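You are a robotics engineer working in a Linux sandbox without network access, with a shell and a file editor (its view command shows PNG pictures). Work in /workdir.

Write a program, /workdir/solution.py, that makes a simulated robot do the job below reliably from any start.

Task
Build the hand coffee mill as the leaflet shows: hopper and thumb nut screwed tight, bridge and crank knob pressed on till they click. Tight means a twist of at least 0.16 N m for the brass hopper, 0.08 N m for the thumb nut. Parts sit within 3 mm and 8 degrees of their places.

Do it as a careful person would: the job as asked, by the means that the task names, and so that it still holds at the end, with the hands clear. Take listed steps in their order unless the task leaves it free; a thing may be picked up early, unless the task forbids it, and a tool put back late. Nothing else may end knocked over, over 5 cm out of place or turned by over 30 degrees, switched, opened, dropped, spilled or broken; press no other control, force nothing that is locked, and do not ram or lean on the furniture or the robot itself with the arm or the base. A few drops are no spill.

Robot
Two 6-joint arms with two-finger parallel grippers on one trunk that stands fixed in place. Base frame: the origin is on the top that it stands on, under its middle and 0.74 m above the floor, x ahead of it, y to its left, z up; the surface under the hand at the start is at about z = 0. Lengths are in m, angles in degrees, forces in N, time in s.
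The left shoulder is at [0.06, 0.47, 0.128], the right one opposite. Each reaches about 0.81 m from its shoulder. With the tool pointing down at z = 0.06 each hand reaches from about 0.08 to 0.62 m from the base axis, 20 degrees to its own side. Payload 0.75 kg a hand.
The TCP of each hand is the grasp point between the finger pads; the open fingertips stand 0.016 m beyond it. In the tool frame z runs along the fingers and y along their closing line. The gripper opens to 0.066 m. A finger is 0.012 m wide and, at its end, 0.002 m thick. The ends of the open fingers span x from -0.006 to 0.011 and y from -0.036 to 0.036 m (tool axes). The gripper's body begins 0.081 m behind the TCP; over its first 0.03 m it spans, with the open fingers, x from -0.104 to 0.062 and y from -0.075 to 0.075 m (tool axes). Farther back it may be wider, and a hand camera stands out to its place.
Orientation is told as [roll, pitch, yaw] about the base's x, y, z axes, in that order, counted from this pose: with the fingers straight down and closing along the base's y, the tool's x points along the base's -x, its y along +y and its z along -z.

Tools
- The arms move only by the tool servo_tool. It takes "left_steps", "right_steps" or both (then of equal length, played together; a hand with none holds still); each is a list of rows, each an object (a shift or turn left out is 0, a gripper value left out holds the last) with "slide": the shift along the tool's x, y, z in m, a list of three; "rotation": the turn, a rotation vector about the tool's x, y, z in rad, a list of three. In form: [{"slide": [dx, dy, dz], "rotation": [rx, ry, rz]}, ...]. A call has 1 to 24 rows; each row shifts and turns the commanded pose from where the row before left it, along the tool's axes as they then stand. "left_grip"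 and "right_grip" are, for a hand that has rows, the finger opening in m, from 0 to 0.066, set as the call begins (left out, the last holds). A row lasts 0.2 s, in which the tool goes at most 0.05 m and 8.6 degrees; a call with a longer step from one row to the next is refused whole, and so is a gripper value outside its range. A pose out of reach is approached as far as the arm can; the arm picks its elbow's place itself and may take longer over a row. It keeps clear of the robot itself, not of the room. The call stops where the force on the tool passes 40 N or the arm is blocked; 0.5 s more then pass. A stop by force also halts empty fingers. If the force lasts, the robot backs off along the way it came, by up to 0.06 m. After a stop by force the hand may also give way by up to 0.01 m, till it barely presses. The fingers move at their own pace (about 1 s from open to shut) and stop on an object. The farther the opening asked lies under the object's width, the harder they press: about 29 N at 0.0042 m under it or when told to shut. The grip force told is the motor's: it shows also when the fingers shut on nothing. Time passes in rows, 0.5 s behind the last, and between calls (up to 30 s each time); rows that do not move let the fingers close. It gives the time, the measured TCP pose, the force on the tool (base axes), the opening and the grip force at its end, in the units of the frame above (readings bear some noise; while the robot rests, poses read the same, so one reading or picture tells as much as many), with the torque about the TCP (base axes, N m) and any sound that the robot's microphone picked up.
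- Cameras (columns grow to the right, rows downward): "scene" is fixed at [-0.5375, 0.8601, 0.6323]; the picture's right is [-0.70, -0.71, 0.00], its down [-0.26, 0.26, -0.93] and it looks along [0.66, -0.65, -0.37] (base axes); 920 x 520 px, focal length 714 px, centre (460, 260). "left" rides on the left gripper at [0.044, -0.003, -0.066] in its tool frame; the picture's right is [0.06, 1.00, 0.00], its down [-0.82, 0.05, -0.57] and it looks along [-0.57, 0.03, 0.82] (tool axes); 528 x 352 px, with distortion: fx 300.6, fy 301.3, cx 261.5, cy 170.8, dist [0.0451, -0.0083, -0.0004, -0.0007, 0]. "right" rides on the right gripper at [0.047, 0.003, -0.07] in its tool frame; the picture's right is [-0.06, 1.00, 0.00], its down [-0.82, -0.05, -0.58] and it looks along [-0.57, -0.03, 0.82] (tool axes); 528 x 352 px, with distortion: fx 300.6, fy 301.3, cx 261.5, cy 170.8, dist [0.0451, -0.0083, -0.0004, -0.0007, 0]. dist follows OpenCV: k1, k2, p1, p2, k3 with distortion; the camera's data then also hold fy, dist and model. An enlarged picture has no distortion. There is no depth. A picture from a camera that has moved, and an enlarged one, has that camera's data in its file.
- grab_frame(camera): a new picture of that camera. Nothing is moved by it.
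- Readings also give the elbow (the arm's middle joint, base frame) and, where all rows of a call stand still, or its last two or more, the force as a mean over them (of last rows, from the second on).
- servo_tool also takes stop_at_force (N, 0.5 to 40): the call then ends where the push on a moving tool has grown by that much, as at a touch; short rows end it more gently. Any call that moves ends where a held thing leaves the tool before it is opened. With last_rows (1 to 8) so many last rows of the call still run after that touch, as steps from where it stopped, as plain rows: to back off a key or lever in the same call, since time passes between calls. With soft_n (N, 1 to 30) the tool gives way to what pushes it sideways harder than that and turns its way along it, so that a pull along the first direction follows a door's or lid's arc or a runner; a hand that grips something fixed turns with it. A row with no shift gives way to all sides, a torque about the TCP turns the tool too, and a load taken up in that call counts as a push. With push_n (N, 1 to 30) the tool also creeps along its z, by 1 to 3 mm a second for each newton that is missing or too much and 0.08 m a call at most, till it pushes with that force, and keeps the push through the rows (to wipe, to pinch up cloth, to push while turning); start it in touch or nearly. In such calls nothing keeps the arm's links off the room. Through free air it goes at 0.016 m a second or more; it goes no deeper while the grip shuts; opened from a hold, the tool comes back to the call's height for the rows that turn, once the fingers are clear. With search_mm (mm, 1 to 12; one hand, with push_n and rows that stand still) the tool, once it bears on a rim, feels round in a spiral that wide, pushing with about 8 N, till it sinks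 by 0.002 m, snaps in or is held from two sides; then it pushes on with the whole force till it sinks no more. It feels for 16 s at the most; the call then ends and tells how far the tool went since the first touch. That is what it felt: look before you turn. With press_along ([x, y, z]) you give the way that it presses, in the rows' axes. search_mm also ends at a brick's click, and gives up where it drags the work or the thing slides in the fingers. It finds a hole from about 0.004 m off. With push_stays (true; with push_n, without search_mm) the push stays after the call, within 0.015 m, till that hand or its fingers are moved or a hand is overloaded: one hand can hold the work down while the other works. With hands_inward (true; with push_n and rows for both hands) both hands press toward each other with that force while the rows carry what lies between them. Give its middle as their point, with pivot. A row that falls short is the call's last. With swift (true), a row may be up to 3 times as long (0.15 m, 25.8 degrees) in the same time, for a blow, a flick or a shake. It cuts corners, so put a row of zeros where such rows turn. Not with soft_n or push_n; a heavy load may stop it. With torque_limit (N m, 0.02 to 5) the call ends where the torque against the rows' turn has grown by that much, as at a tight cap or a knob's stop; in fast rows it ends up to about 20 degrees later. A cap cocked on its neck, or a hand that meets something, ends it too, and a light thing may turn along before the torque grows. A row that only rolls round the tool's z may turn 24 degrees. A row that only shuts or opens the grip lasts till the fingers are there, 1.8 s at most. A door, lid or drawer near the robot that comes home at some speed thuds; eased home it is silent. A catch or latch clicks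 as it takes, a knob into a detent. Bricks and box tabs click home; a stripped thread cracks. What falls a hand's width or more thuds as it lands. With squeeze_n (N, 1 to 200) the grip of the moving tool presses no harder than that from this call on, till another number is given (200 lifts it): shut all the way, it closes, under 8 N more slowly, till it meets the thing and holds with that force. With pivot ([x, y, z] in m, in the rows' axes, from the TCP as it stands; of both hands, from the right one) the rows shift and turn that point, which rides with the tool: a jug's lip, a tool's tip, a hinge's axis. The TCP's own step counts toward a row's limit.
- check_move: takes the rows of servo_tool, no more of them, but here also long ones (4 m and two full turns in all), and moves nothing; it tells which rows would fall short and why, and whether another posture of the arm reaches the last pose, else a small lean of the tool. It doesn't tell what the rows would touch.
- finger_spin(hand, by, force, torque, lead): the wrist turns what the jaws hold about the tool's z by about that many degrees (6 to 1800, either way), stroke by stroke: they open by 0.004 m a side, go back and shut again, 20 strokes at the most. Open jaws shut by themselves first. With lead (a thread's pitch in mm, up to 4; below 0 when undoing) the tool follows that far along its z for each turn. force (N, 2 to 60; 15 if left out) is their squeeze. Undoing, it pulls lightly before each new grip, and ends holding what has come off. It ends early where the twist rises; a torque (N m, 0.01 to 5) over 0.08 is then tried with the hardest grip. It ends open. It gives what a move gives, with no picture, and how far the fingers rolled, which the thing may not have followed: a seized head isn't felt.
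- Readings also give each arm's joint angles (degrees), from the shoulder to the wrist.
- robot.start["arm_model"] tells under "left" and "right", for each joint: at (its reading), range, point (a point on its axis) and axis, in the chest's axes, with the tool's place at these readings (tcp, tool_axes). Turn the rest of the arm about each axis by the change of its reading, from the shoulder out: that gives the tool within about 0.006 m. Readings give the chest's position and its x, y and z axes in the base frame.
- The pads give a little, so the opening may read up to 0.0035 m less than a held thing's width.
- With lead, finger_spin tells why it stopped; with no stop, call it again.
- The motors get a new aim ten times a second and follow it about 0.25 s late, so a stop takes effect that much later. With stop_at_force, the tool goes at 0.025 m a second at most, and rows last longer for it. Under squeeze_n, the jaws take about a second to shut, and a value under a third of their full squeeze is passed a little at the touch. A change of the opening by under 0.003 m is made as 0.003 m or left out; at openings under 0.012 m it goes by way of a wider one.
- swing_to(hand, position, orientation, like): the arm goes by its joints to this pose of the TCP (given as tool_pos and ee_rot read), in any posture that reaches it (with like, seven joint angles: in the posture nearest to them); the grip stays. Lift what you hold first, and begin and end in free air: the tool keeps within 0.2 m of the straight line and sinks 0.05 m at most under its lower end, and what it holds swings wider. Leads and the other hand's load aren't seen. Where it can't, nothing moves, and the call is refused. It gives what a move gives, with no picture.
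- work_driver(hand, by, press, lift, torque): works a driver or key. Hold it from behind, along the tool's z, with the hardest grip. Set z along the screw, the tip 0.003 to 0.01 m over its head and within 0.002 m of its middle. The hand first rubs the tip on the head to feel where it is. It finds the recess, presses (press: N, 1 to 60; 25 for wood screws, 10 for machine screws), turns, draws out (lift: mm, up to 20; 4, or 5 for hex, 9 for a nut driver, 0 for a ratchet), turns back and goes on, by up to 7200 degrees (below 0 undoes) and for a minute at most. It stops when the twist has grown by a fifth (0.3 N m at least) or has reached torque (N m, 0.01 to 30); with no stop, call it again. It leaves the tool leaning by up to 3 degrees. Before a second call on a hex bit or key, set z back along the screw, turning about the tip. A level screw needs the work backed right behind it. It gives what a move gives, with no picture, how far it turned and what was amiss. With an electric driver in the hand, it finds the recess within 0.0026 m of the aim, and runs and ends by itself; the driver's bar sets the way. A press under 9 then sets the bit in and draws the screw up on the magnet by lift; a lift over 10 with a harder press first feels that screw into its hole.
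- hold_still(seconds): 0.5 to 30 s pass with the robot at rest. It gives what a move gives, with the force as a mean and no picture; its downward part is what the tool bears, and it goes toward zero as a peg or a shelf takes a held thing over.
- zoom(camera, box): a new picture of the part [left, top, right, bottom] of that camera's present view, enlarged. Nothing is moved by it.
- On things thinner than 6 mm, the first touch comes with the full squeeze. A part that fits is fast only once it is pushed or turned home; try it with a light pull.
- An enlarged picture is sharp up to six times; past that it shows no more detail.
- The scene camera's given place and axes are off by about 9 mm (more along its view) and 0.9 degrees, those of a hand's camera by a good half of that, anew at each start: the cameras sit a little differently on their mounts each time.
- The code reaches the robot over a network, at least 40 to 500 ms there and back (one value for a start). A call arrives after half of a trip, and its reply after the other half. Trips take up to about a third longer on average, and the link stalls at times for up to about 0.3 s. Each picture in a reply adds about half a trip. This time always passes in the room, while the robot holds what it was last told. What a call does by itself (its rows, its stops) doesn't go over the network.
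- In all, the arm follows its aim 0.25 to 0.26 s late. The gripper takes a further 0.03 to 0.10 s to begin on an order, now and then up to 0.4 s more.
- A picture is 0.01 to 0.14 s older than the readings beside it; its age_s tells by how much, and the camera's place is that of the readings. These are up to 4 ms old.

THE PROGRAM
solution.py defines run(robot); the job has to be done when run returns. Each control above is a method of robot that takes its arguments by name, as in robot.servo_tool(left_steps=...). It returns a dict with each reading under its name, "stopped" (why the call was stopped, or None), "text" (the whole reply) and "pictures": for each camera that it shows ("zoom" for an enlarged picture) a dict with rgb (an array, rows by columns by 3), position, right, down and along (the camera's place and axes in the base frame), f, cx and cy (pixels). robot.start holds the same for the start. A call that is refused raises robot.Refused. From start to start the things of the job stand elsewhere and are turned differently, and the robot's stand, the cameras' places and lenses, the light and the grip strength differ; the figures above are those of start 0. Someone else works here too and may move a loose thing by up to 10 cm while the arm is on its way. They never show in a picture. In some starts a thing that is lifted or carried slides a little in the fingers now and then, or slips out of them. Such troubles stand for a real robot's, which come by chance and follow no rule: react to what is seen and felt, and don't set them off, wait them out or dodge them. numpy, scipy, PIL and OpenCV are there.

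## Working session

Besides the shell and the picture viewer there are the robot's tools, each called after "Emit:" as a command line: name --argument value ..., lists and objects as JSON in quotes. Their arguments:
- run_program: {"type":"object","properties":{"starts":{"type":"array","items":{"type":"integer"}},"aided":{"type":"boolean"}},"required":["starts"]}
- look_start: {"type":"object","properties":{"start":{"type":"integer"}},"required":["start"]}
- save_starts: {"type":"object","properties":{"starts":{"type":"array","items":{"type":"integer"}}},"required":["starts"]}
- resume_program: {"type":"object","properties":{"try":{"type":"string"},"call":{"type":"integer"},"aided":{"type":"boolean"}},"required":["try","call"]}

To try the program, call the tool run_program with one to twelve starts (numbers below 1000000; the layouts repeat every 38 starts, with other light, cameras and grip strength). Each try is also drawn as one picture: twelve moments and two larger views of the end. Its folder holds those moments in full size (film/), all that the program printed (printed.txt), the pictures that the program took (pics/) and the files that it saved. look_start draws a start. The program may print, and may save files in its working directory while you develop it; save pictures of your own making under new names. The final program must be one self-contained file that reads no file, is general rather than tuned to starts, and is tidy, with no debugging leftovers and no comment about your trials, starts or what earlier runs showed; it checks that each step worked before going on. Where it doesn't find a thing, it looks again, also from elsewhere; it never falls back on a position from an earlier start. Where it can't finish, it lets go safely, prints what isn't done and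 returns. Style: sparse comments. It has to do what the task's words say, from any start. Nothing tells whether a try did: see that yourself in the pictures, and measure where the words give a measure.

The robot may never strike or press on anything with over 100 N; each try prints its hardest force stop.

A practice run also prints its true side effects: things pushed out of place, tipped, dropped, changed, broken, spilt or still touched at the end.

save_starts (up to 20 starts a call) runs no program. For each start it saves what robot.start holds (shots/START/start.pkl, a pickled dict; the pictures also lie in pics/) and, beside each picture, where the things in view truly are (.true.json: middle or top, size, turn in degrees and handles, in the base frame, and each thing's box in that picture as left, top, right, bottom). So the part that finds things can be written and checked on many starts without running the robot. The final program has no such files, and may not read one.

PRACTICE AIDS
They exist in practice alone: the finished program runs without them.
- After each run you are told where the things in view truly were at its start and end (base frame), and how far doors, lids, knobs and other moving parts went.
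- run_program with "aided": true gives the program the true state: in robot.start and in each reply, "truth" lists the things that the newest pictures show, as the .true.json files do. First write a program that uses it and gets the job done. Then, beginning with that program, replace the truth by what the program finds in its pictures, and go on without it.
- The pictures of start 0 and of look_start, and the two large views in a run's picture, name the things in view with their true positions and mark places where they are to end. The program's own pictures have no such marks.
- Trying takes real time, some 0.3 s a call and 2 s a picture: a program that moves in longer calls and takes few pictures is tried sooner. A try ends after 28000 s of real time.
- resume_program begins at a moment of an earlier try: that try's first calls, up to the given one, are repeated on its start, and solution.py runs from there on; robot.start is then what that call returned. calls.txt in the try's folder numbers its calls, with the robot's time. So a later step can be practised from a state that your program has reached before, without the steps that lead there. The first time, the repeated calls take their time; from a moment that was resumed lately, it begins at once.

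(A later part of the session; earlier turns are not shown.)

```bash
cd /workdir && cat src/p0_base.py src/p1_shape.py src/p2_parts.py
```

```text
"""Builds the hand coffee mill: every part is found and steered by fitting its outline in the hand cameras."""
from copy import copy
from functools import lru_cache
from itertools import product

import numpy as np
import cv2
from numpy.lib.stride_tricks import sliding_window_view
from scipy.spatial import ConvexHull
from scipy.spatial.transform import Rotation

MM = 1e-3
DEG = np.pi / 180
EX, EY, EZ = np.eye(3)


# ---------------------------------------------------------------- poses

def unit(v):
    v = np.asarray(v, float)
    return v / (np.linalg.norm(v, axis=-1, keepdims=True) + 1e-12)


def norm(v):
    return float(np.linalg.norm(v))


def wrap(angle, period=2 * np.pi):
    return (angle + period / 2) % period - period / 2


def rot(vector):
    return cv2.Rodrigues(np.asarray(vector, float))[0]


def rotvec(matrix):
    return Rotation.from_matrix(matrix[:3, :3]).as_rotvec()


def pose(p=(0, 0, 0), turn=None):
    T = np.eye(4)
    T[:3, 3] = p
    if turn is not None:
        turn = np.asarray(turn, float)
        T[:3, :3] = turn if turn.ndim == 2 else rot(turn)
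    return T


def inv(T):
    return pose(-T[:3, :3].T @ T[:3, 3], T[:3, :3].T)


def apply(T, points):
    return np.asarray(points) @ T[:3, :3].T + T[:3, 3]


def shifted(T, by):
    return pose(T[:3, 3] + by, T[:3, :3])


def nudged(T, step):
    """Shifts a pose and turns it about its own origin, both in the outer axes."""
    return pose(T[:3, 3] + step[:3], rot(step[3:]) @ T[:3, :3])


def gap_to(A, B):
    return np.r_[B[:3, 3] - A[:3, 3], rotvec(B[:3, :3] @ A[:3, :3].T)]


def squared_up(matrix):
    u, _, v = np.linalg.svd(np.asarray(matrix, float))
    return u @ v


def turn_between(a, b):
    axis = np.cross(unit(a), unit(b))
    return unit(axis) * np.arctan2(norm(axis), unit(a) @ unit(b))


def heading(v):
    return float(np.arctan2(v[1], v[0]))


def level(angle):
    return np.array([np.cos(angle), np.sin(angle), 0.0])


def tilt_of(T):
    return float(np.arccos(np.clip(T[2, 2], -1, 1)))


# ---------------------------------------------------------------- shapes

class Shape:
    """Solids that hide what lies behind them, and the edges that show in a picture. Built in mm."""

    def __init__(self):
        self.points, self.tangents, self.weights = np.zeros((0, 3)), np.zeros((0, 3)), np.zeros(0)
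        self.bands, self.walls, self.hulls = np.zeros((0, 6)), [], []
        self.corners = np.zeros((0, 3))

    def _add(self, points, tangents, weight):
        self.points = np.vstack([self.points, points * MM])
        self.tangents = np.vstack([self.tangents, tangents])
        self.weights = np.r_[self.weights, np.full(len(points), weight)]
        return self

    def circle(self, r, z, n=40, at=(0, 0), weight=1.0, arc=(0, 360)):
        a = (arc[0] + (np.arange(n) + 0.5) / n * (arc[1] - arc[0])) * DEG
        ring = np.c_[at[0] + r * np.cos(a), at[1] + r * np.sin(a), np.full(n, z)]
        return self._add(ring, np.c_[-np.sin(a), np.cos(a), np.zeros(n)], weight)

    def line(self, a, b, n=12, weight=1.0):
        a, b = np.array(a, float), np.array(b, float)
        s = (np.arange(n)[:, None] + 0.5) / n
        return self._add(a + s * (b - a), np.tile(unit(b - a), (n, 1)), weight)

    def loop(self, corners, n=12, weight=1.0):
        for a, b in zip(corners, corners[1:] + corners[:1]):
            self.line(a, b, n, weight)
        return self

    def wall(self, r0, z0, r1, z1, n=8, at=(0, 0), weight=1.0):
        """The two outlines of a round wall, which depend on where it is seen from."""
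        self.walls.append((np.array([r0, z0, r1, z1, *at]) * MM, n, weight))
        return self

    def lathe(self, profile, at=(0, 0)):
        p = np.array(profile, float)
        bands = np.c_[p, np.roll(p, -1, 0), np.tile(at, (len(p), 1))]
        self.bands = np.vstack([self.bands, bands[np.maximum(bands[:, 0], bands[:, 2]) > 0] * MM])
        r, a = p[:, 0].max(), np.arange(12) * np.pi / 6
        rims = [np.c_[at[0] + r * np.cos(a), at[1] + r * np.sin(a), np.full(12, z)] for z in (p[:, 1].min(), p[:, 1].max())]
        self.corners = np.vstack([self.corners, np.vstack(rims) * MM])
        return self

    def hull(self, corners):
        corners = np.array(corners, float) * MM
        self.hulls.append(np.unique(ConvexHull(corners).equations.round(9), axis=0))
        self.corners = np.vstack([self.corners, corners])
        return self

    def block(self, xs, ys, zs):
        return self.hull([(x, y, z) for x in xs for y in ys for z in zs])

    def turned(self, profile, unseen=(), walls=(), at=(0, 0)):
        """A round solid with a circle at each corner of its profile."""
        for k, (r, z) in enumerate(profile):
            if r > 0 and k not in unseen:
                self.circle(r, z, int(np.clip(3 * r, 14, 48)), at)
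        for k in walls:
            self.wall(*profile[k], *profile[k + 1], int(np.clip(0.7 * abs(profile[k + 1][1] - profile[k][1]), 4, 16)), at)
        return self.lathe(profile, at)

    def bare(self):
        edges = copy(self)
        edges.hulls = []
        return edges

    def edges(self, eye):
        points, tangents, weights = [self.points], [self.tangents], [self.weights]
        for (r0, z0, r1, z1, x, y), n, weight in self.walls:
            e = eye - (x, y, 0)
            cosine = (r0 + (r1 - r0) * (e[2] - z0) / (z1 - z0)) / (np.hypot(e[0], e[1]) + 1e-9)
            for side in (-1, 1):
                out = level(heading(e) + side * np.arccos(np.clip(cosine, -1, 1)))
                a, b = out * (r0 + 2e-5) + (x, y, z0), out * (r1 + 2e-5) + (x, y, z1)
                points.append(a + (np.arange(n)[:, None] + 0.5) / n * (b - a))
                tangents.append(np.tile(unit(b - a), (n, 1)))
                weights.append(np.full(n, weight if abs(cosine) < 0.98 else 0.0))
        return np.vstack(points), np.vstack(tangents), np.concatenate(weights)

    def hides(self, points, eye, skin=0.5 * MM):
        """Which of the points cannot be seen from the eye."""
        rays = eye - points
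        reach = np.linalg.norm(rays, axis=1)
        rays = rays / reach[:, None]
        hidden = np.zeros(len(points), bool)
        with np.errstate(divide='ignore', invalid='ignore'):
            for planes in self.hulls:
                rate = rays @ planes[:, :3].T
                t = -(points @ planes[:, :3].T + planes[:, 3]) / np.where(abs(rate) < 1e-9, 1e-9, rate)
                first = np.maximum(np.where(rate < 0, t, -1).max(1), 0)
                hidden |= np.minimum(np.where(rate >= 0, t, 9).min(1), reach) - first > skin
            if len(self.bands):
                r0, z0, r1, z1, x, y = self.bands.T
                px, py, pz = points[:, :1] - x, points[:, 1:2] - y, points[:, 2:] - z0
                dx, dy, dz = rays[:, :1], rays[:, 1:2], rays[:, 2:]
                flat = abs(z1 - z0) < 1e-7
                t = -pz / dz
                r = np.hypot(px + t * dx, py + t * dy)
                hit = flat & (t > skin) & (t < reach[:, None]) & ((r - r0) * (r - r1) < 0)
                slope = (r1 - r0) / np.where(flat, 1, z1 - z0)
                rim = r0 + slope * pz
                a = dx * dx + dy * dy - (slope * dz) ** 2
                b = px * dx + py * dy - rim * slope * dz
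                root = np.sqrt(b * b - a * (px * px + py * py - rim * rim))
                for t in ((-b + root) / a, (-b - root) / a):
                    z = pz + t * dz
                    hit |= ~flat & (t > skin) & (t < reach[:, None]) & (z * (z - z1 + z0) < 0)
                hidden |= hit.any(1)
        return hidden



# ---------------------------------------------------------------- the kit (mm, each part standing on z = 0)

def oblong(x, y, z):
    return [(-x, -y, z), (x, -y, z), (x, y, z), (-x, y, z)]


def hexagon(across, z):
    return [tuple(level((k + 0.5) * np.pi / 3) * across / np.sqrt(3) + z * EZ) for k in range(6)]


def case_shape(front=True):
    s = Shape()
    s.block((-61.5, 61.5), (-61.5, 61.5), (2, 14.2)).loop(oblong(61.5, 61.5, 14.3), 10).loop(oblong(61.5, 61.5, 2), 10, 0.6)
    s.block((-56, 56), (-56, 56), (56, 76)).loop(oblong(56, 56, 76), 16).loop(oblong(56, 56, 56), 10, 0.6)
    for x, y, _ in oblong(1, 1, 0):
        s.line((56 * x, 56 * y, 56), (56 * x, 56 * y, 76), 4).line((52 * x, 52 * y, 14), (52 * x, 52 * y, 56), 6)
    a, b, c, d = oblong(52, 52, 14.3)
    s.line(b, c, 10).line(c, d, 10).line(d, a, 10)
    if front:
        s.block((-52, -28.6), (-52, 52), (14, 56)).block((28.6, 52), (-52, 52), (14, 56)).block((-29, 29), (40, 52), (14, 56))
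        for x in (-1, 1):
            s.line((52 * x, -52, 14.3), (28.6 * x, -52, 14.3), 4).line((28.6 * x, -52, 14), (28.6 * x, -52, 56), 8)
    else:
        s.block((-52, 52), (-52, 52), (14, 56)).line(a, b, 10)
    collar = [(34, 76.05), (34, 80), (26.5, 80), (26.5, 90), (24.4, 90), (23.5, 89), (23.5, 80), (12.2, 80), (11.3, 79.1), (11.3, 76.05)]
    return s.turned(collar, (5, 8), (2,)).circle(4.25, 76.05, 14)


def drawer_shape():
    s, w, l, h, t = Shape(), 27.6, 45, 39.7, 3.1
    s.block((-w, t - w), (-l, l), (0, h)).block((w - t, w), (-l, l), (0, h)).block((-w, w), (-l, l), (0, 2))
    s.block((-w, w), (-l, t - l), (0, h)).block((-w, w), (l - t, l), (0, h))
    s.loop(oblong(w, l, h), 14).loop(oblong(w, l, 0), 14).loop(oblong(w - t, l - t, h), 14).loop(oblong(w - t, l - t, 2), 10, 0.5)
    for x, y, _ in oblong(w, l, 0):
        s.line((x, y, 0), (x, y, h), 8)
    return s.hull([(8 * np.cos(a), y, 20 + 8 * np.sin(a)) for a in np.arange(8) * np.pi / 4 for y in (-64, -52)])


def spindle_shape():
    profile = [(0, 0), (3, 0), (4, 1), (4, 24.5), (7, 24.5), (7, 26.7), (4, 26.7), (4, 68), (4, 110.7), (3.4, 110.8),
               (3.4, 118.8), (2.95, 118.9), (2.95, 127.4), (1.9, 129), (0, 129)]
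    s = Shape().turned(profile, (7, 9, 10, 11, 12), (2, 4, 6, 7, 11, 12))
    return s.wall(3.8, 111, 3.8, 118, 5, weight=0.5)


def hex_shape():
    s = Shape().lathe([(0, 90), (3.2, 90), (3.2, 118), (0, 118)]).loop(hexagon(6.7, 118), 4)
    for x, y, _ in hexagon(6.7, 0):
        s.line((x, y, 111.5), (x, y, 118), 10)
    return s


def crank_shape():
    s = Shape().lathe([(3.7, 0), (10, 0), (10, 8), (3.7, 8)]).wall(10, 0, 10, 8, 5).loop(hexagon(7.2, 8), 3)
    s.block((9, 85), (-5.2, 5.2), (0.2, 6.8))
    for z in (0, 8):
        s.circle(10, z, 32, arc=(32, 328))
    for z in (0.2, 6.8):
        s.line((11, -5.2, z), (85, -5.2, z), 16).line((11, 5.2, z), (85, 5.2, z), 16).line((85, -5.2, z), (85, 5.2, z), 4)
    return s.turned([(0, 6.8), (4, 6.8), (4, 25), (2.8, 26), (0, 26)], (2,), (1,), (78, 0))


def bridge_shape():
    s = Shape().turned([(25.7, 0), (25.7, 6), (30, 6), (30, 14), (22, 14), (22, 0)], (1,), (0, 2))
    return s.turned([(14.6, 3), (14.6, 14), (12.1, 14), (11.3, 13.2), (11.3, 10), (4.7, 10), (4.7, 3)], (3, 6))


class Kind:
    """A part: its looks, its bulk as rounded boxes (middle, half sizes, corner radius) and its height in the mill.

    A grip is (x, y, width, height of the fingertips, direction of the hand or None for any).
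    """

    def __init__(self, name, shape, seat, tips=(), grips=(), bulk=None):
        self.name, self.shape, self.seat = name, shape, seat * MM
        low, high = shape.corners.min(0), shape.corners.max(0)
        self.middle, self.size, self.height, self.radius = (low + high) / 2, norm(high - low), high[2], -low[0]
        self.round = not grips
        r, h = self.radius / MM, self.height / MM / 2
        self.bulk = np.array(bulk or [(0, 0, h, r, r, h, r)], float) * MM
        self.grips = list(grips) or [(0, 0, 2 * self.bulk[0, 3] / MM, tip, None) for tip in tips]


def round_part(profile, unseen=(), walls=(0,)):
    return Shape().turned(profile, unseen, walls)


PLAIN_CASE, SPINDLE_HEX = case_shape(False), hex_shape()
CASE = Kind('case', case_shape(), 0, grips=[(0, 0, 53, 81.5, None)],
            bulk=[(0, 0, 7, 61.5, 61.5, 7, 0), (0, 0, 45, 56, 56, 31, 0), (0, 0, 83, 26.5, 26.5, 7, 26.5)])
DRAWER = Kind('drawer', drawer_shape(), 14, grips=[(0, y, 56, 20, way) for y in (-28, -18) for way in (90, -90)],
              bulk=[(0, 0, 20, 28, 45, 20, 0), (0, -55, 20, 8, 10, 8, 0)])
BEARING = Kind('bearing', round_part([(11, 0), (11, 8), (4.9, 8), (4.3, 7.4), (4.3, 0)], (3, 4)).circle(9.2, 8, 28).circle(6.05, 8, 20), 76, [3])
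SPINDLE = Kind('spindle', spindle_shape(), 59.5, [55, 75], bulk=[(0, 0, 64.5, 4, 4, 64.5, 4)])
CONE = Kind('cone burr', round_part([(14, 0), (14, 9), (12.1, 9), (8, 20), (4.3, 20), (4.3, 0)], (2, 5), (0, 2)), 86, [2.5])
RING = Kind('ring burr', round_part([(23, 0), (23, 26), (20, 26), (15, 0)]), 80, [16])
HOPPER = Kind('hopper', round_part([(30, 0), (30, 62), (27, 62), (27, 32.5), (19.3, 21), (26.6, 20), (26.6, 0)], (5, 6)), 80, [28])
BRIDGE = Kind('bridge', bridge_shape(), 136, [7.5])
LID = Kind('lid', round_part([(30, 0), (30, 9), (28, 11), (4.5, 11), (4.5, 5.6), (26, 5.6), (26, 0)], (5, 6)), 150, [2.5])
SPACER = Kind('spacer', round_part([(9, 0), (9, 8), (5.15, 8), (4.35, 7.2), (4.35, 0.5)], (3,)), 161, [2])
CRANK = Kind('crank', crank_shape(), 169, grips=[(x, 0, 10.4, 1.8, way) for x in (20, 35) for way in (0, 180)],
             bulk=[(0, 0, 4, 10, 10, 4, 10), (47, 0, 3.5, 38, 5.2, 3.5, 0), (78, 0, 13, 4, 4, 13, 4)])
NUT = Kind('thumb nut', round_part([(0, 0), (12, 0), (12, 14.6), (0, 15)], (), (1,)), 177, [4])
KNOB = Kind('crank knob', round_part([(0, 0), (14, 0), (14, 25), (12, 30), (0, 32)], (2,), (1, 2)), 177, [10])
```

```bash
cd /workdir && cat src/p3_fit.py src/p4_arm.py
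```

```text
# ---------------------------------------------------------------- fitting a shape to pictures

SLIDE = 24


class View:
    """An undistorted picture, the camera's pose and what of the robot stands in the way."""

    def __init__(self, picture):
        self.rgb = picture['rgb']
        self.f, self.centre = picture['f'], np.array([picture['cx'], picture['cy']]) - 0.5
        self.size = np.array(self.rgb.shape[1::-1])
        self.told = pose(picture['position'], squared_up(np.c_[picture['right'], picture['down'], picture['along']]))
        self.camera, self.blockers, self.grains = self.told, [], {}
        self.tone = cv2.GaussianBlur(self.rgb.astype(np.float32), (0, 0), 0.7) + 25

    @property
    def eye(self):
        return self.camera[:3, 3]

    def local(self, points):
        return (np.asarray(points) - self.eye) @ self.camera[:3, :3]

    def pixels(self, points):
        points = self.local(points)
        return points[..., :2] / np.maximum(points[..., 2:], 1e-3) * self.f + self.centre

    def rays(self, pixels):
        xy = (np.asarray(pixels, float) - self.centre) / self.f
        return unit(np.concatenate([xy, np.ones_like(xy[..., :1])], -1) @ self.camera[:3, :3].T)

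    def at_height(self, pixels, z):
        rays = self.rays(pixels)
        return self.eye + rays * ((z - self.eye[2]) / np.minimum(rays[..., 2:], -0.02))

    def inside(self, pixels, margin=2):
        return ((pixels > margin) & (pixels < self.size - 1 - margin)).all(-1)

    def steps(self, pixels, normals, reach):
        """The change in tone along each normal from -reach to reach pixels, and the tone there."""
        along = np.arange(-reach - 1, reach + 2, dtype=np.float32)[None, :, None]
        line = pixels[:, None].astype(np.float32) + along * normals[:, None].astype(np.float32)
        aside = (normals[:, None, ::-1] * (1, -1)).astype(np.float32)
        tone = sum(cv2.remap(self.tone, line + k * aside, None, cv2.INTER_LINEAR, borderMode=cv2.BORDER_REPLICATE)
                   for k in (-2.5, -1.25, 0, 1.25, 2.5)) / 5
        change = (tone[:, 2:] - tone[:, :-2]) / 2
        grey = change.mean(2, keepdims=True)
        return np.sqrt(grey[..., 0] ** 2 + 2 * ((change - grey) ** 2).mean(2)), tone[:, 1:-1].mean(2)

    def grain(self, pitch):
        """The direction of the edges, doubled and weighed by how clear they are, in cells of so many pixels."""
        if pitch not in self.grains:
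            soft = np.log(cv2.GaussianBlur(self.tone, (0, 0), 0.35 * pitch))
            small = cv2.resize(soft, None, fx=1 / pitch, fy=1 / pitch, interpolation=cv2.INTER_AREA)
            gx, gy = (cv2.Sobel(small, cv2.CV_32F, *d, ksize=3, scale=0.125) for d in ((1, 0), (0, 1)))
            xx, xy, yy = (gx * gx).mean(2), (gx * gy).mean(2), (gy * gy).mean(2)
            size = np.sqrt(xx + yy)
            worth = clarity(0.7 * size) * size / np.maximum(cv2.dilate(size, np.ones((3, 3))), 1e-6) / (xx + yy + 1e-9)
            self.grains[pitch] = [np.pad(a * worth, SLIDE + 2) for a in (xx - yy, 2 * xy)]
        return self.grains[pitch]


def outline(view, shape, T, blockers=()):
    """The visible edge points of a shape: places, pixels, normals in the picture, weights and indices."""
    eye = apply(inv(T), view.eye)
    local, tangents, weights = shape.edges(eye)
    points = apply(T, local)
    pixels = view.pixels(points)
    keep = np.flatnonzero((weights > 0) & (view.local(points)[:, 2] > 0.01) & view.inside(pixels, 3))
    keep = keep[~shape.hides(local[keep], eye)]
    for other, where in [*view.blockers, *blockers]:
        back = inv(where)
        keep = keep[~other.hides(apply(back, points[keep]), apply(back, view.eye))]
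    points, pixels = points[keep], pixels[keep]
    way = unit(view.pixels(points + 1e-4 * tangents[keep] @ T[:3, :3].T) - pixels)
    return points, pixels, way[:, ::-1] * (1, -1), weights[keep], keep


def clarity(strength):
    return strength ** 2 / (strength ** 2 + 0.022 ** 2)


def nearest_edges(view, pixels, normals, spread):
    """For each point the likeliest edge along its normal: its distance in pixels and how much it counts."""
    reach = int(np.clip(2.5 * spread, 3, 60))
    s, tone = view.steps(pixels, normals, reach)
    peak = (s[:, 1:-1] >= s[:, :-2]) & (s[:, 1:-1] > s[:, 2:])
    mid = (s / tone)[:, 1:-1]
    away = np.arange(1 - reach, reach)
    worth = peak * clarity(mid) * (mid / (mid.max(1, keepdims=True) + 1e-9)) ** 0.3 * np.exp(-0.5 * (away / spread) ** 2)
    rows, best = np.arange(len(s)), worth.argmax(1)
    a, b, c = s[rows, best], s[rows, best + 1], s[rows, best + 2]
    return away[best] + np.clip(0.5 * (a - c) / (a - 2 * b + c - 1e-9), -0.5, 0.5), (clarity(mid) * peak)[rows, best]


def pixel_rates(view, points, normals, origin):
    """How far each point moves along its normal for a shift of the shape and a turn about its origin."""
    local = view.local(points)
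    shift = view.f / local[:, 2:] * np.c_[normals, -(normals * local[:, :2]).sum(1) / local[:, 2]] @ view.camera[:3, :3].T
    return np.c_[shift, np.cross(points - origin, shift)]


def stiffness(shift, turn):
    return np.diag(1 / np.r_[np.broadcast_to(shift, 3), np.broadcast_to(turn, 3)] ** 2)


class Fit:
    def __init__(self, T, score, count, firmness):
        self.T, self.score, self.count, self.firmness = T, score, count, firmness


def refine(views, shape, T, prior, blockers=(), spreads=(6, 4, 3, 2, 1.5, 1.2), around=None):
    """Moves the pose till the shape's edges lie on the pictures' edges; the prior ties it to where it is expected."""
    around = T if around is None else around
    score, count, H = 0.0, 0, np.zeros((6, 6))
    for spread in spreads:
        rates, misses, counts, weights = [], [], [], []
        for view in views:
            points, pixels, normals, weight, _ = outline(view, shape, T, blockers)
            if len(points):
                miss, clear = nearest_edges(view, pixels, normals, spread)
                rates.append(pixel_rates(view, points, normals, T[:3, 3]))
                misses.append(miss)
                counts.append(clear * weight)
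                weights.append(weight)
        if not rates:
            return Fit(T, 0.0, 0, H)
        J, miss, worth = np.vstack(rates), np.concatenate(misses), np.concatenate(counts)
        pull, step = gap_to(T, around), np.zeros(6)
        for _ in range(4):
            w = worth / (1 + ((miss - J @ step) / (0.6 * spread)) ** 2) ** 2 / (0.7 + 0.5 * spread) ** 2
            H = (J.T * w) @ J
            step = np.linalg.solve(H + prior, J.T @ (w * miss) + prior @ pull)
        T = nudged(T, step)
        count = len(miss)
        score = float(worth @ np.exp(-0.5 * (miss - J @ step) ** 2) / np.concatenate(weights).sum())
    return Fit(T, score, count, H)


def slide_search(view, shape, T, reach, blockers=(), keep=3, same_height=False, finest=1.5):
    """The poses, shifted across the picture by up to so many pixels, at which most edges are met."""
    points, pixels, normals, weights, _ = outline(view, shape, T, blockers)
    if len(pixels) < 12:
        return []
    pitch = max(finest, np.ceil(2 * reach / SLIDE) / 2)
    radius = max(int(reach / pitch), 1)
    u, v = (np.round((pixels + 0.5) / pitch - 0.5).astype(int) + SLIDE + 2 - radius).T
    cos2, sin2 = (sliding_window_view(a, (2 * radius + 1,) * 2)[v, u] for a in view.grain(pitch))
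    nx, ny = normals.T.astype(np.float32)[..., None, None]
    total = np.tensordot(weights.astype(np.float32), np.maximum(cos2 * (nx * nx - ny * ny) + sin2 * (2 * nx * ny), 0) ** 2, 1)
    away = np.arange(-radius, radius + 1)
    total = cv2.GaussianBlur(total, (0, 0), 0.6) * (1 - 0.1 * (away ** 2 + away[:, None] ** 2) / radius ** 2)
    rows, cols = np.nonzero(total >= cv2.dilate(total, np.ones((5, 5))))
    anchor, found = points.mean(0), []
    for k in np.argsort(-total[rows, cols])[:keep]:
        pixel = view.pixels(anchor) + pitch * np.array([away[cols[k]], away[rows[k]]])
        there = view.at_height(pixel, anchor[2]) if same_height else view.eye + view.rays(pixel) * norm(anchor - view.eye)
        found.append((float(total[rows[k], cols[k]] / weights.sum()), shifted(T, there - anchor)))
    return found


def match(view, shape, T, prior, reach, blockers=(), depths=None):
    """The best fit within reach of the expected pose: at its height, or else at these shares of its distance."""
    ray = apply(T, shape.corners.mean(0)) - view.eye
    pixels = min(reach * view.f / norm(ray), 170)
    starts = [T] + [start for depth in depths or (1,)
                    for _, start in slide_search(view, shape, shifted(T, (depth - 1) * ray), pixels, blockers, 2, not depths)]
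    fits = [refine([view], shape, start, prior, blockers, (10, 8, 6, 4, 3, 2, 1.5, 1.2)[0 if depths else 2:]) for start in starts]
    return max(fits, key=lambda fit: fit.score * min(fit.count, 40))

# ---------------------------------------------------------------- one arm

FINGERS_DOWN = np.diag([-1.0, 1.0, -1.0])
OPEN = 0.066
TIP = 0.016
SAG = np.array([0, 2.5, 1.95, 6.4, 2.05, 0]) * DEG
PLAY = np.array([0.25, 0.12, 0.1, 0.12, 0.06, 0.32]) * DEG
LOADED_PLAY = np.array([0, 1.2, 1.1, 0, 0, 0]) * DEG
JITTER = np.array([0.07, 0.12, 0.22, 0.2, 0.25, 0.2]) * DEG
GAIN = np.array([43, 265, 227, 10.4, 37, 10.4])
ERROR_SIZES = np.r_[np.array([1.5, 1.2, 1.2, 4, 4, 4]) * DEG, [4 * MM] * 3, [0.45 * DEG] * 3, np.array([1.0, 1.5, 2.0, 2.0]) * DEG]


class Trouble(Exception):
    pass


def hand_turn(facing, lean=0.0):
    """The tool's axes: the camera looks toward `facing`, and the fingers lean that way from straight down."""
    return rot(EZ * facing) @ rot(-EY * lean) @ FINGERS_DOWN


class Arm:
    """Kinematics and motion. Poses are true ones: the errors learnt from pictures are taken into account."""

    def __init__(self, robot, side):
        self.robot, self.side = robot, side
        self.sign = 1 if side == 'left' else -1
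        start, used = robot.start, [0, 1, 3, 4, 5, 6]
        model = start['arm_model'][side]
        chest = pose(start['chest position'], squared_up(np.transpose(start['chest axes'])))
        self.q0 = np.array(model['at'])[used] * DEG
        self.limits = np.array(model['range'])[used] * DEG
        self.pivots = apply(chest, np.array(model['point'])[used])
        self.axes = unit(np.array(model['axis'])[used]) @ chest[:3, :3].T
        self.home = chest @ pose(model['tcp'], squared_up(np.transpose(model['tool_axes'])))
        self.shoulder = self.pivots[1]
        picture = start['pictures'][side]
        self.told_mount = inv(self.home) @ View(picture).told
        self.lens = picture['f'], np.array([picture['cx'], picture['cy']]), np.array(picture['rgb'].shape[1::-1])
        self.errors = np.zeros(16)
        self.q, self.gap, self.force, self.reply = self.q0.copy(), start[side + '_finger_gap'], np.zeros(3), start
        self.lag = np.zeros(6)
        self.drift = np.zeros((6, 2))
        self.drift_doubt = np.tile(np.diag([0.25, 0.1]) ** 2 * DEG ** 2, (6, 1, 1))
        self.aim = self.chain(self.q - SAG * self.load(self.q))[0]
        self.held = None

    def chain(self, q):
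        R, t = np.eye(3), np.zeros(3)
        axes, pivots = np.empty((6, 3)), np.empty((6, 3))
        for j in range(6):
            axes[j], pivots[j] = R @ self.axes[j], R @ self.pivots[j] + t
            R = R @ rot(self.axes[j] * (q[j] - self.q0[j]))
            t = pivots[j] - R @ self.pivots[j]
        T = pose(t, R) @ self.home
        return T, np.vstack([np.cross(axes, T[:3, 3] - pivots).T, axes.T]), pivots

    def load(self, q):
        T, J, _ = self.chain(q)
        return J.T @ np.r_[-EZ, 0.1 * T[1, 2], -0.1 * T[0, 2], 0]

    def bend(self, q):
        return self.errors[:6] + np.r_[0, self.errors[12:], 0] * self.load(q)

    def tool(self, q=None):
        q = self.q if q is None else q
        return self.chain(q + self.bend(q))[0]

    @property
    def mount(self):
        return self.told_mount @ pose(self.errors[6:9], self.errors[9:12])

    def invert(self, T, q):
        q = q.copy()
        for _ in range(25):
            now, J, _ = self.chain(q)
            miss = gap_to(now, T)
            if abs(miss).max() < 1e-6:
                return q
            step = np.linalg.solve(J.T @ J + 1e-7 * np.eye(6), J.T @ miss)
            q += step / max(1, abs(step).max() / 0.5)
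        return None

    def solve(self, T, near=None):
        """The motor angles for a true pose, or None."""
        if near is None:
            wrist = T[:3, 3] - 0.2 * T[:3, 2] - self.shoulder
            if norm(wrist) > 0.6:
                return None
            near = np.array([0, 0, 100, 0, 75, 0]) * DEG
            near[0] = wrap(self.q0[0] + self.axes[0, 2] * (heading(wrist) - heading(self.pivots[4] - self.shoulder)))
            seed = self.chain(near)[0]
            near[5] = rotvec(seed.T[:3, :3] @ rot(turn_between(T[:3, 2], seed[:3, 2])) @ T[:3, :3])[2] * (self.axes[5] @ self.home[:3, 2])
            q = self.solve(T, near)
            if q is not None:
                q[5] = wrap(q[5])
            return q
        q = self.invert(T, near + self.bend(near))
        return None if q is None else q - self.bend(q - self.errors[:6])

    def room(self, q):
        """The least angle left to a joint's end or to a stretched or flipped posture."""
        if q is None:
            return -1.0
        return float(min((q - self.limits[:, 0]).min(), (self.limits[:, 1] - q).min(), q[2] - 27 * DEG, 156 * DEG - q[2], q[4] - 12 * DEG))

    def read(self, reply):
        side = self.side
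        if side + '_tool_pos' in reply:
            turn = Rotation.from_euler('xyz', reply[side + '_ee_rot'], degrees=True).as_matrix() @ FINGERS_DOWN
            q = np.array(reply[side + '_joint angles'])[[0, 1, 3, 4, 5, 6]] * DEG
            fine = self.invert(pose(reply[side + '_tool_pos'], turn), q)
            self.q = fine if fine is not None and abs(fine - q).max() < DEG else q
            self.gap, self.force, self.reply = reply[side + '_finger_gap'], np.array(reply[side + '_ft_force']), reply

    def aim_for(self, q, lag, force=None):
        """What to command for the motors to rest at q, pushing with a force."""
        push = 0 if force is None else self.chain(q)[1][:3].T @ force / GAIN
        load = self.load(q)
        return q - SAG * load - self.drift[:, 0] + (PLAY + LOADED_PLAY * abs(load) + self.drift[:, 1]) * lag + push

    def send(self, aims, grip=None, **options):
        """Plays commanded joint angles, one a row. Returns why the arm stopped, if it did."""
        rows = []
        for q in aims:
            T = self.chain(q)[0]
            first, gap = self.aim, gap_to(self.aim, T)
            parts = int(max(norm(gap[:3]) / 0.048, norm(gap[3:]) / (8.3 * DEG))) + 1
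            for k in range(1, parts + 1):
                goal = nudged(first, gap * k / parts)
                step, self.aim = inv(self.aim) @ goal, goal
                rows.append({'slide': step[:3, 3].tolist(), 'rotation': rotvec(step).tolist()})
        if grip is not None:
            options[self.side + '_grip'] = float(np.clip(grip, 0, OPEN))
        rows = rows or [{'slide': [0.0, 0.0, 0.0]}]
        for first in range(0, len(rows), 24):
            reply = self.robot.servo_tool(**{self.side + '_steps': rows[first:first + 24]}, **options)
            options.pop(self.side + '_grip', None)
            self.read(reply)
            if reply['stopped'] or 'short' in reply['text']:
                self.resync()
                return reply['stopped'] or 'fell short'
        return None

    def resync(self):
        self.aim, self.lag = self.chain(self.q)[0], np.zeros(6)

    def play(self, path, grip=None, learn=True, force=None, **options):
        """Follows motor angles, leading each joint by its friction, and then takes the lead off so that it rests."""
        aims, before, start = [], self.q, self.q
        for q in path:
            self.lag = np.clip(self.lag + (q - before) / (0.03 * DEG), -1, 1)
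            aims.append(self.aim_for(q, self.lag, force))
            before = q
        lag, self.lag = self.lag, np.zeros(6)
        stop = self.send(aims + aims[-1:] * 2 + [self.aim_for(before, self.lag, force)], grip, **options)
        if learn and not stop and force is None:
            self.learn(start, before, lag)
        return stop

    def learn(self, start, goal, lag):
        """Updates each joint's sag and friction from where it came to rest."""
        miss = self.q - goal
        if abs(miss).max() > 1.4 * DEG:
            self.aim = self.chain(self.aim_for(self.q, 0))[0]
            return
        stirred = np.maximum(abs(goal - start), abs(self.q - start)) > 0.1 * DEG
        for j in np.flatnonzero(stirred & (abs(lag) > 0.99)):
            doubt = self.drift_doubt[j] + np.diag([0.04 * DEG + min(0.01 * abs(goal - start).max(), 0.12 * DEG), 0.015 * DEG]) ** 2
            h = np.array([1, -lag[j]])
            gain = doubt @ h / (h @ doubt @ h + JITTER[j] ** 2)
            self.drift[j] += gain * miss[j]
            self.drift_doubt[j] = doubt - np.outer(gain, h @ doubt)

    @staticmethod
    def timing(rows):
        n = int(np.ceil(rows + min(2.0, 1.5 * rows)))
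        speed = np.minimum(np.minimum(np.arange(n) + 0.5, n - 0.5 - np.arange(n)), 2.5)
        return np.cumsum(speed) / speed.sum()

    def straight(self, T, speed=0.1, start=None):
        q = self.q if start is None else start
        first = self.tool(q)
        gap, path = gap_to(first, T), []
        for s in self.timing(max(norm(gap[:3]) / (0.2 * speed), norm(gap[3:]) / (6.5 * DEG), 0.01)):
            q = self.solve(nudged(first, gap * s), q)
            if self.room(q) < -8 * DEG or (q < self.limits[:, 0]).any() or (q > self.limits[:, 1]).any():
                raise Trouble('a pose is out of reach of the %s arm' % self.side)
            path.append(q)
        return path

    def move(self, T, speed=0.1, grip=None, **options):
        return self.play(self.straight(T, speed), grip, **options)

    def settle(self, T, within=0.4 * MM, tries=6):
        """Corrects the rest position till the fingertips are that close to the pose."""
        for _ in range(tries):
            if self.miss(T) < within:
                break
            if self.play(self.straight(T, 0.05)):
                break
        return self.miss(T)

    def miss(self, T):
        gap = gap_to(self.tool(), T)
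        return max(norm(gap[:3] * (1, 1, 0.6)), 0.06 * norm(gap[3:]))

    def grip(self, opening, **options):
        return self.send([], opening, **options)

    def look(self, target=None, size=None):
        """A picture that just holds a ball of that size at the target; else the whole view."""
        f, centre, full = self.lens
        box = np.r_[0, 0, full]
        if target is not None:
            p = apply(inv(self.tool() @ self.mount), target)
            half = np.clip(f * size / 2 / max(p[2], 0.02), full[1] / 12, full[1] / 2) * np.array([full[0] / full[1], 1])
            middle = np.clip(centre + f * p[:2] / max(p[2], 0.02), half, full - half)
            box = np.r_[middle - half, middle + half]
        return self.snap(box)

    def snap(self, box):
        view = View(self.robot.zoom(camera=self.side, box=[int(round(v)) for v in box])['pictures']['zoom'])
        q = self.invert(view.told @ inv(self.told_mount), self.q)
        if q is not None and abs(q - self.q).max() < 2 * DEG:
            self.q = q
        view.arm, view.q, view.tool, view.camera = self, self.q, self.tool(), self.camera()
        view.blockers = [(finger_shape(round(self.gap / MM, 1)), view.tool)]
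        return view

    def camera(self, q=None):
        return self.tool(q) @ self.mount

    def pose_to_see(self, target, facing, lean, distance):
        turn = hand_turn(facing, lean)
        eye = np.asarray(target) - turn @ self.mount[:3, 2] * distance
        return pose(eye - turn @ self.mount[:3, 3], turn)
```

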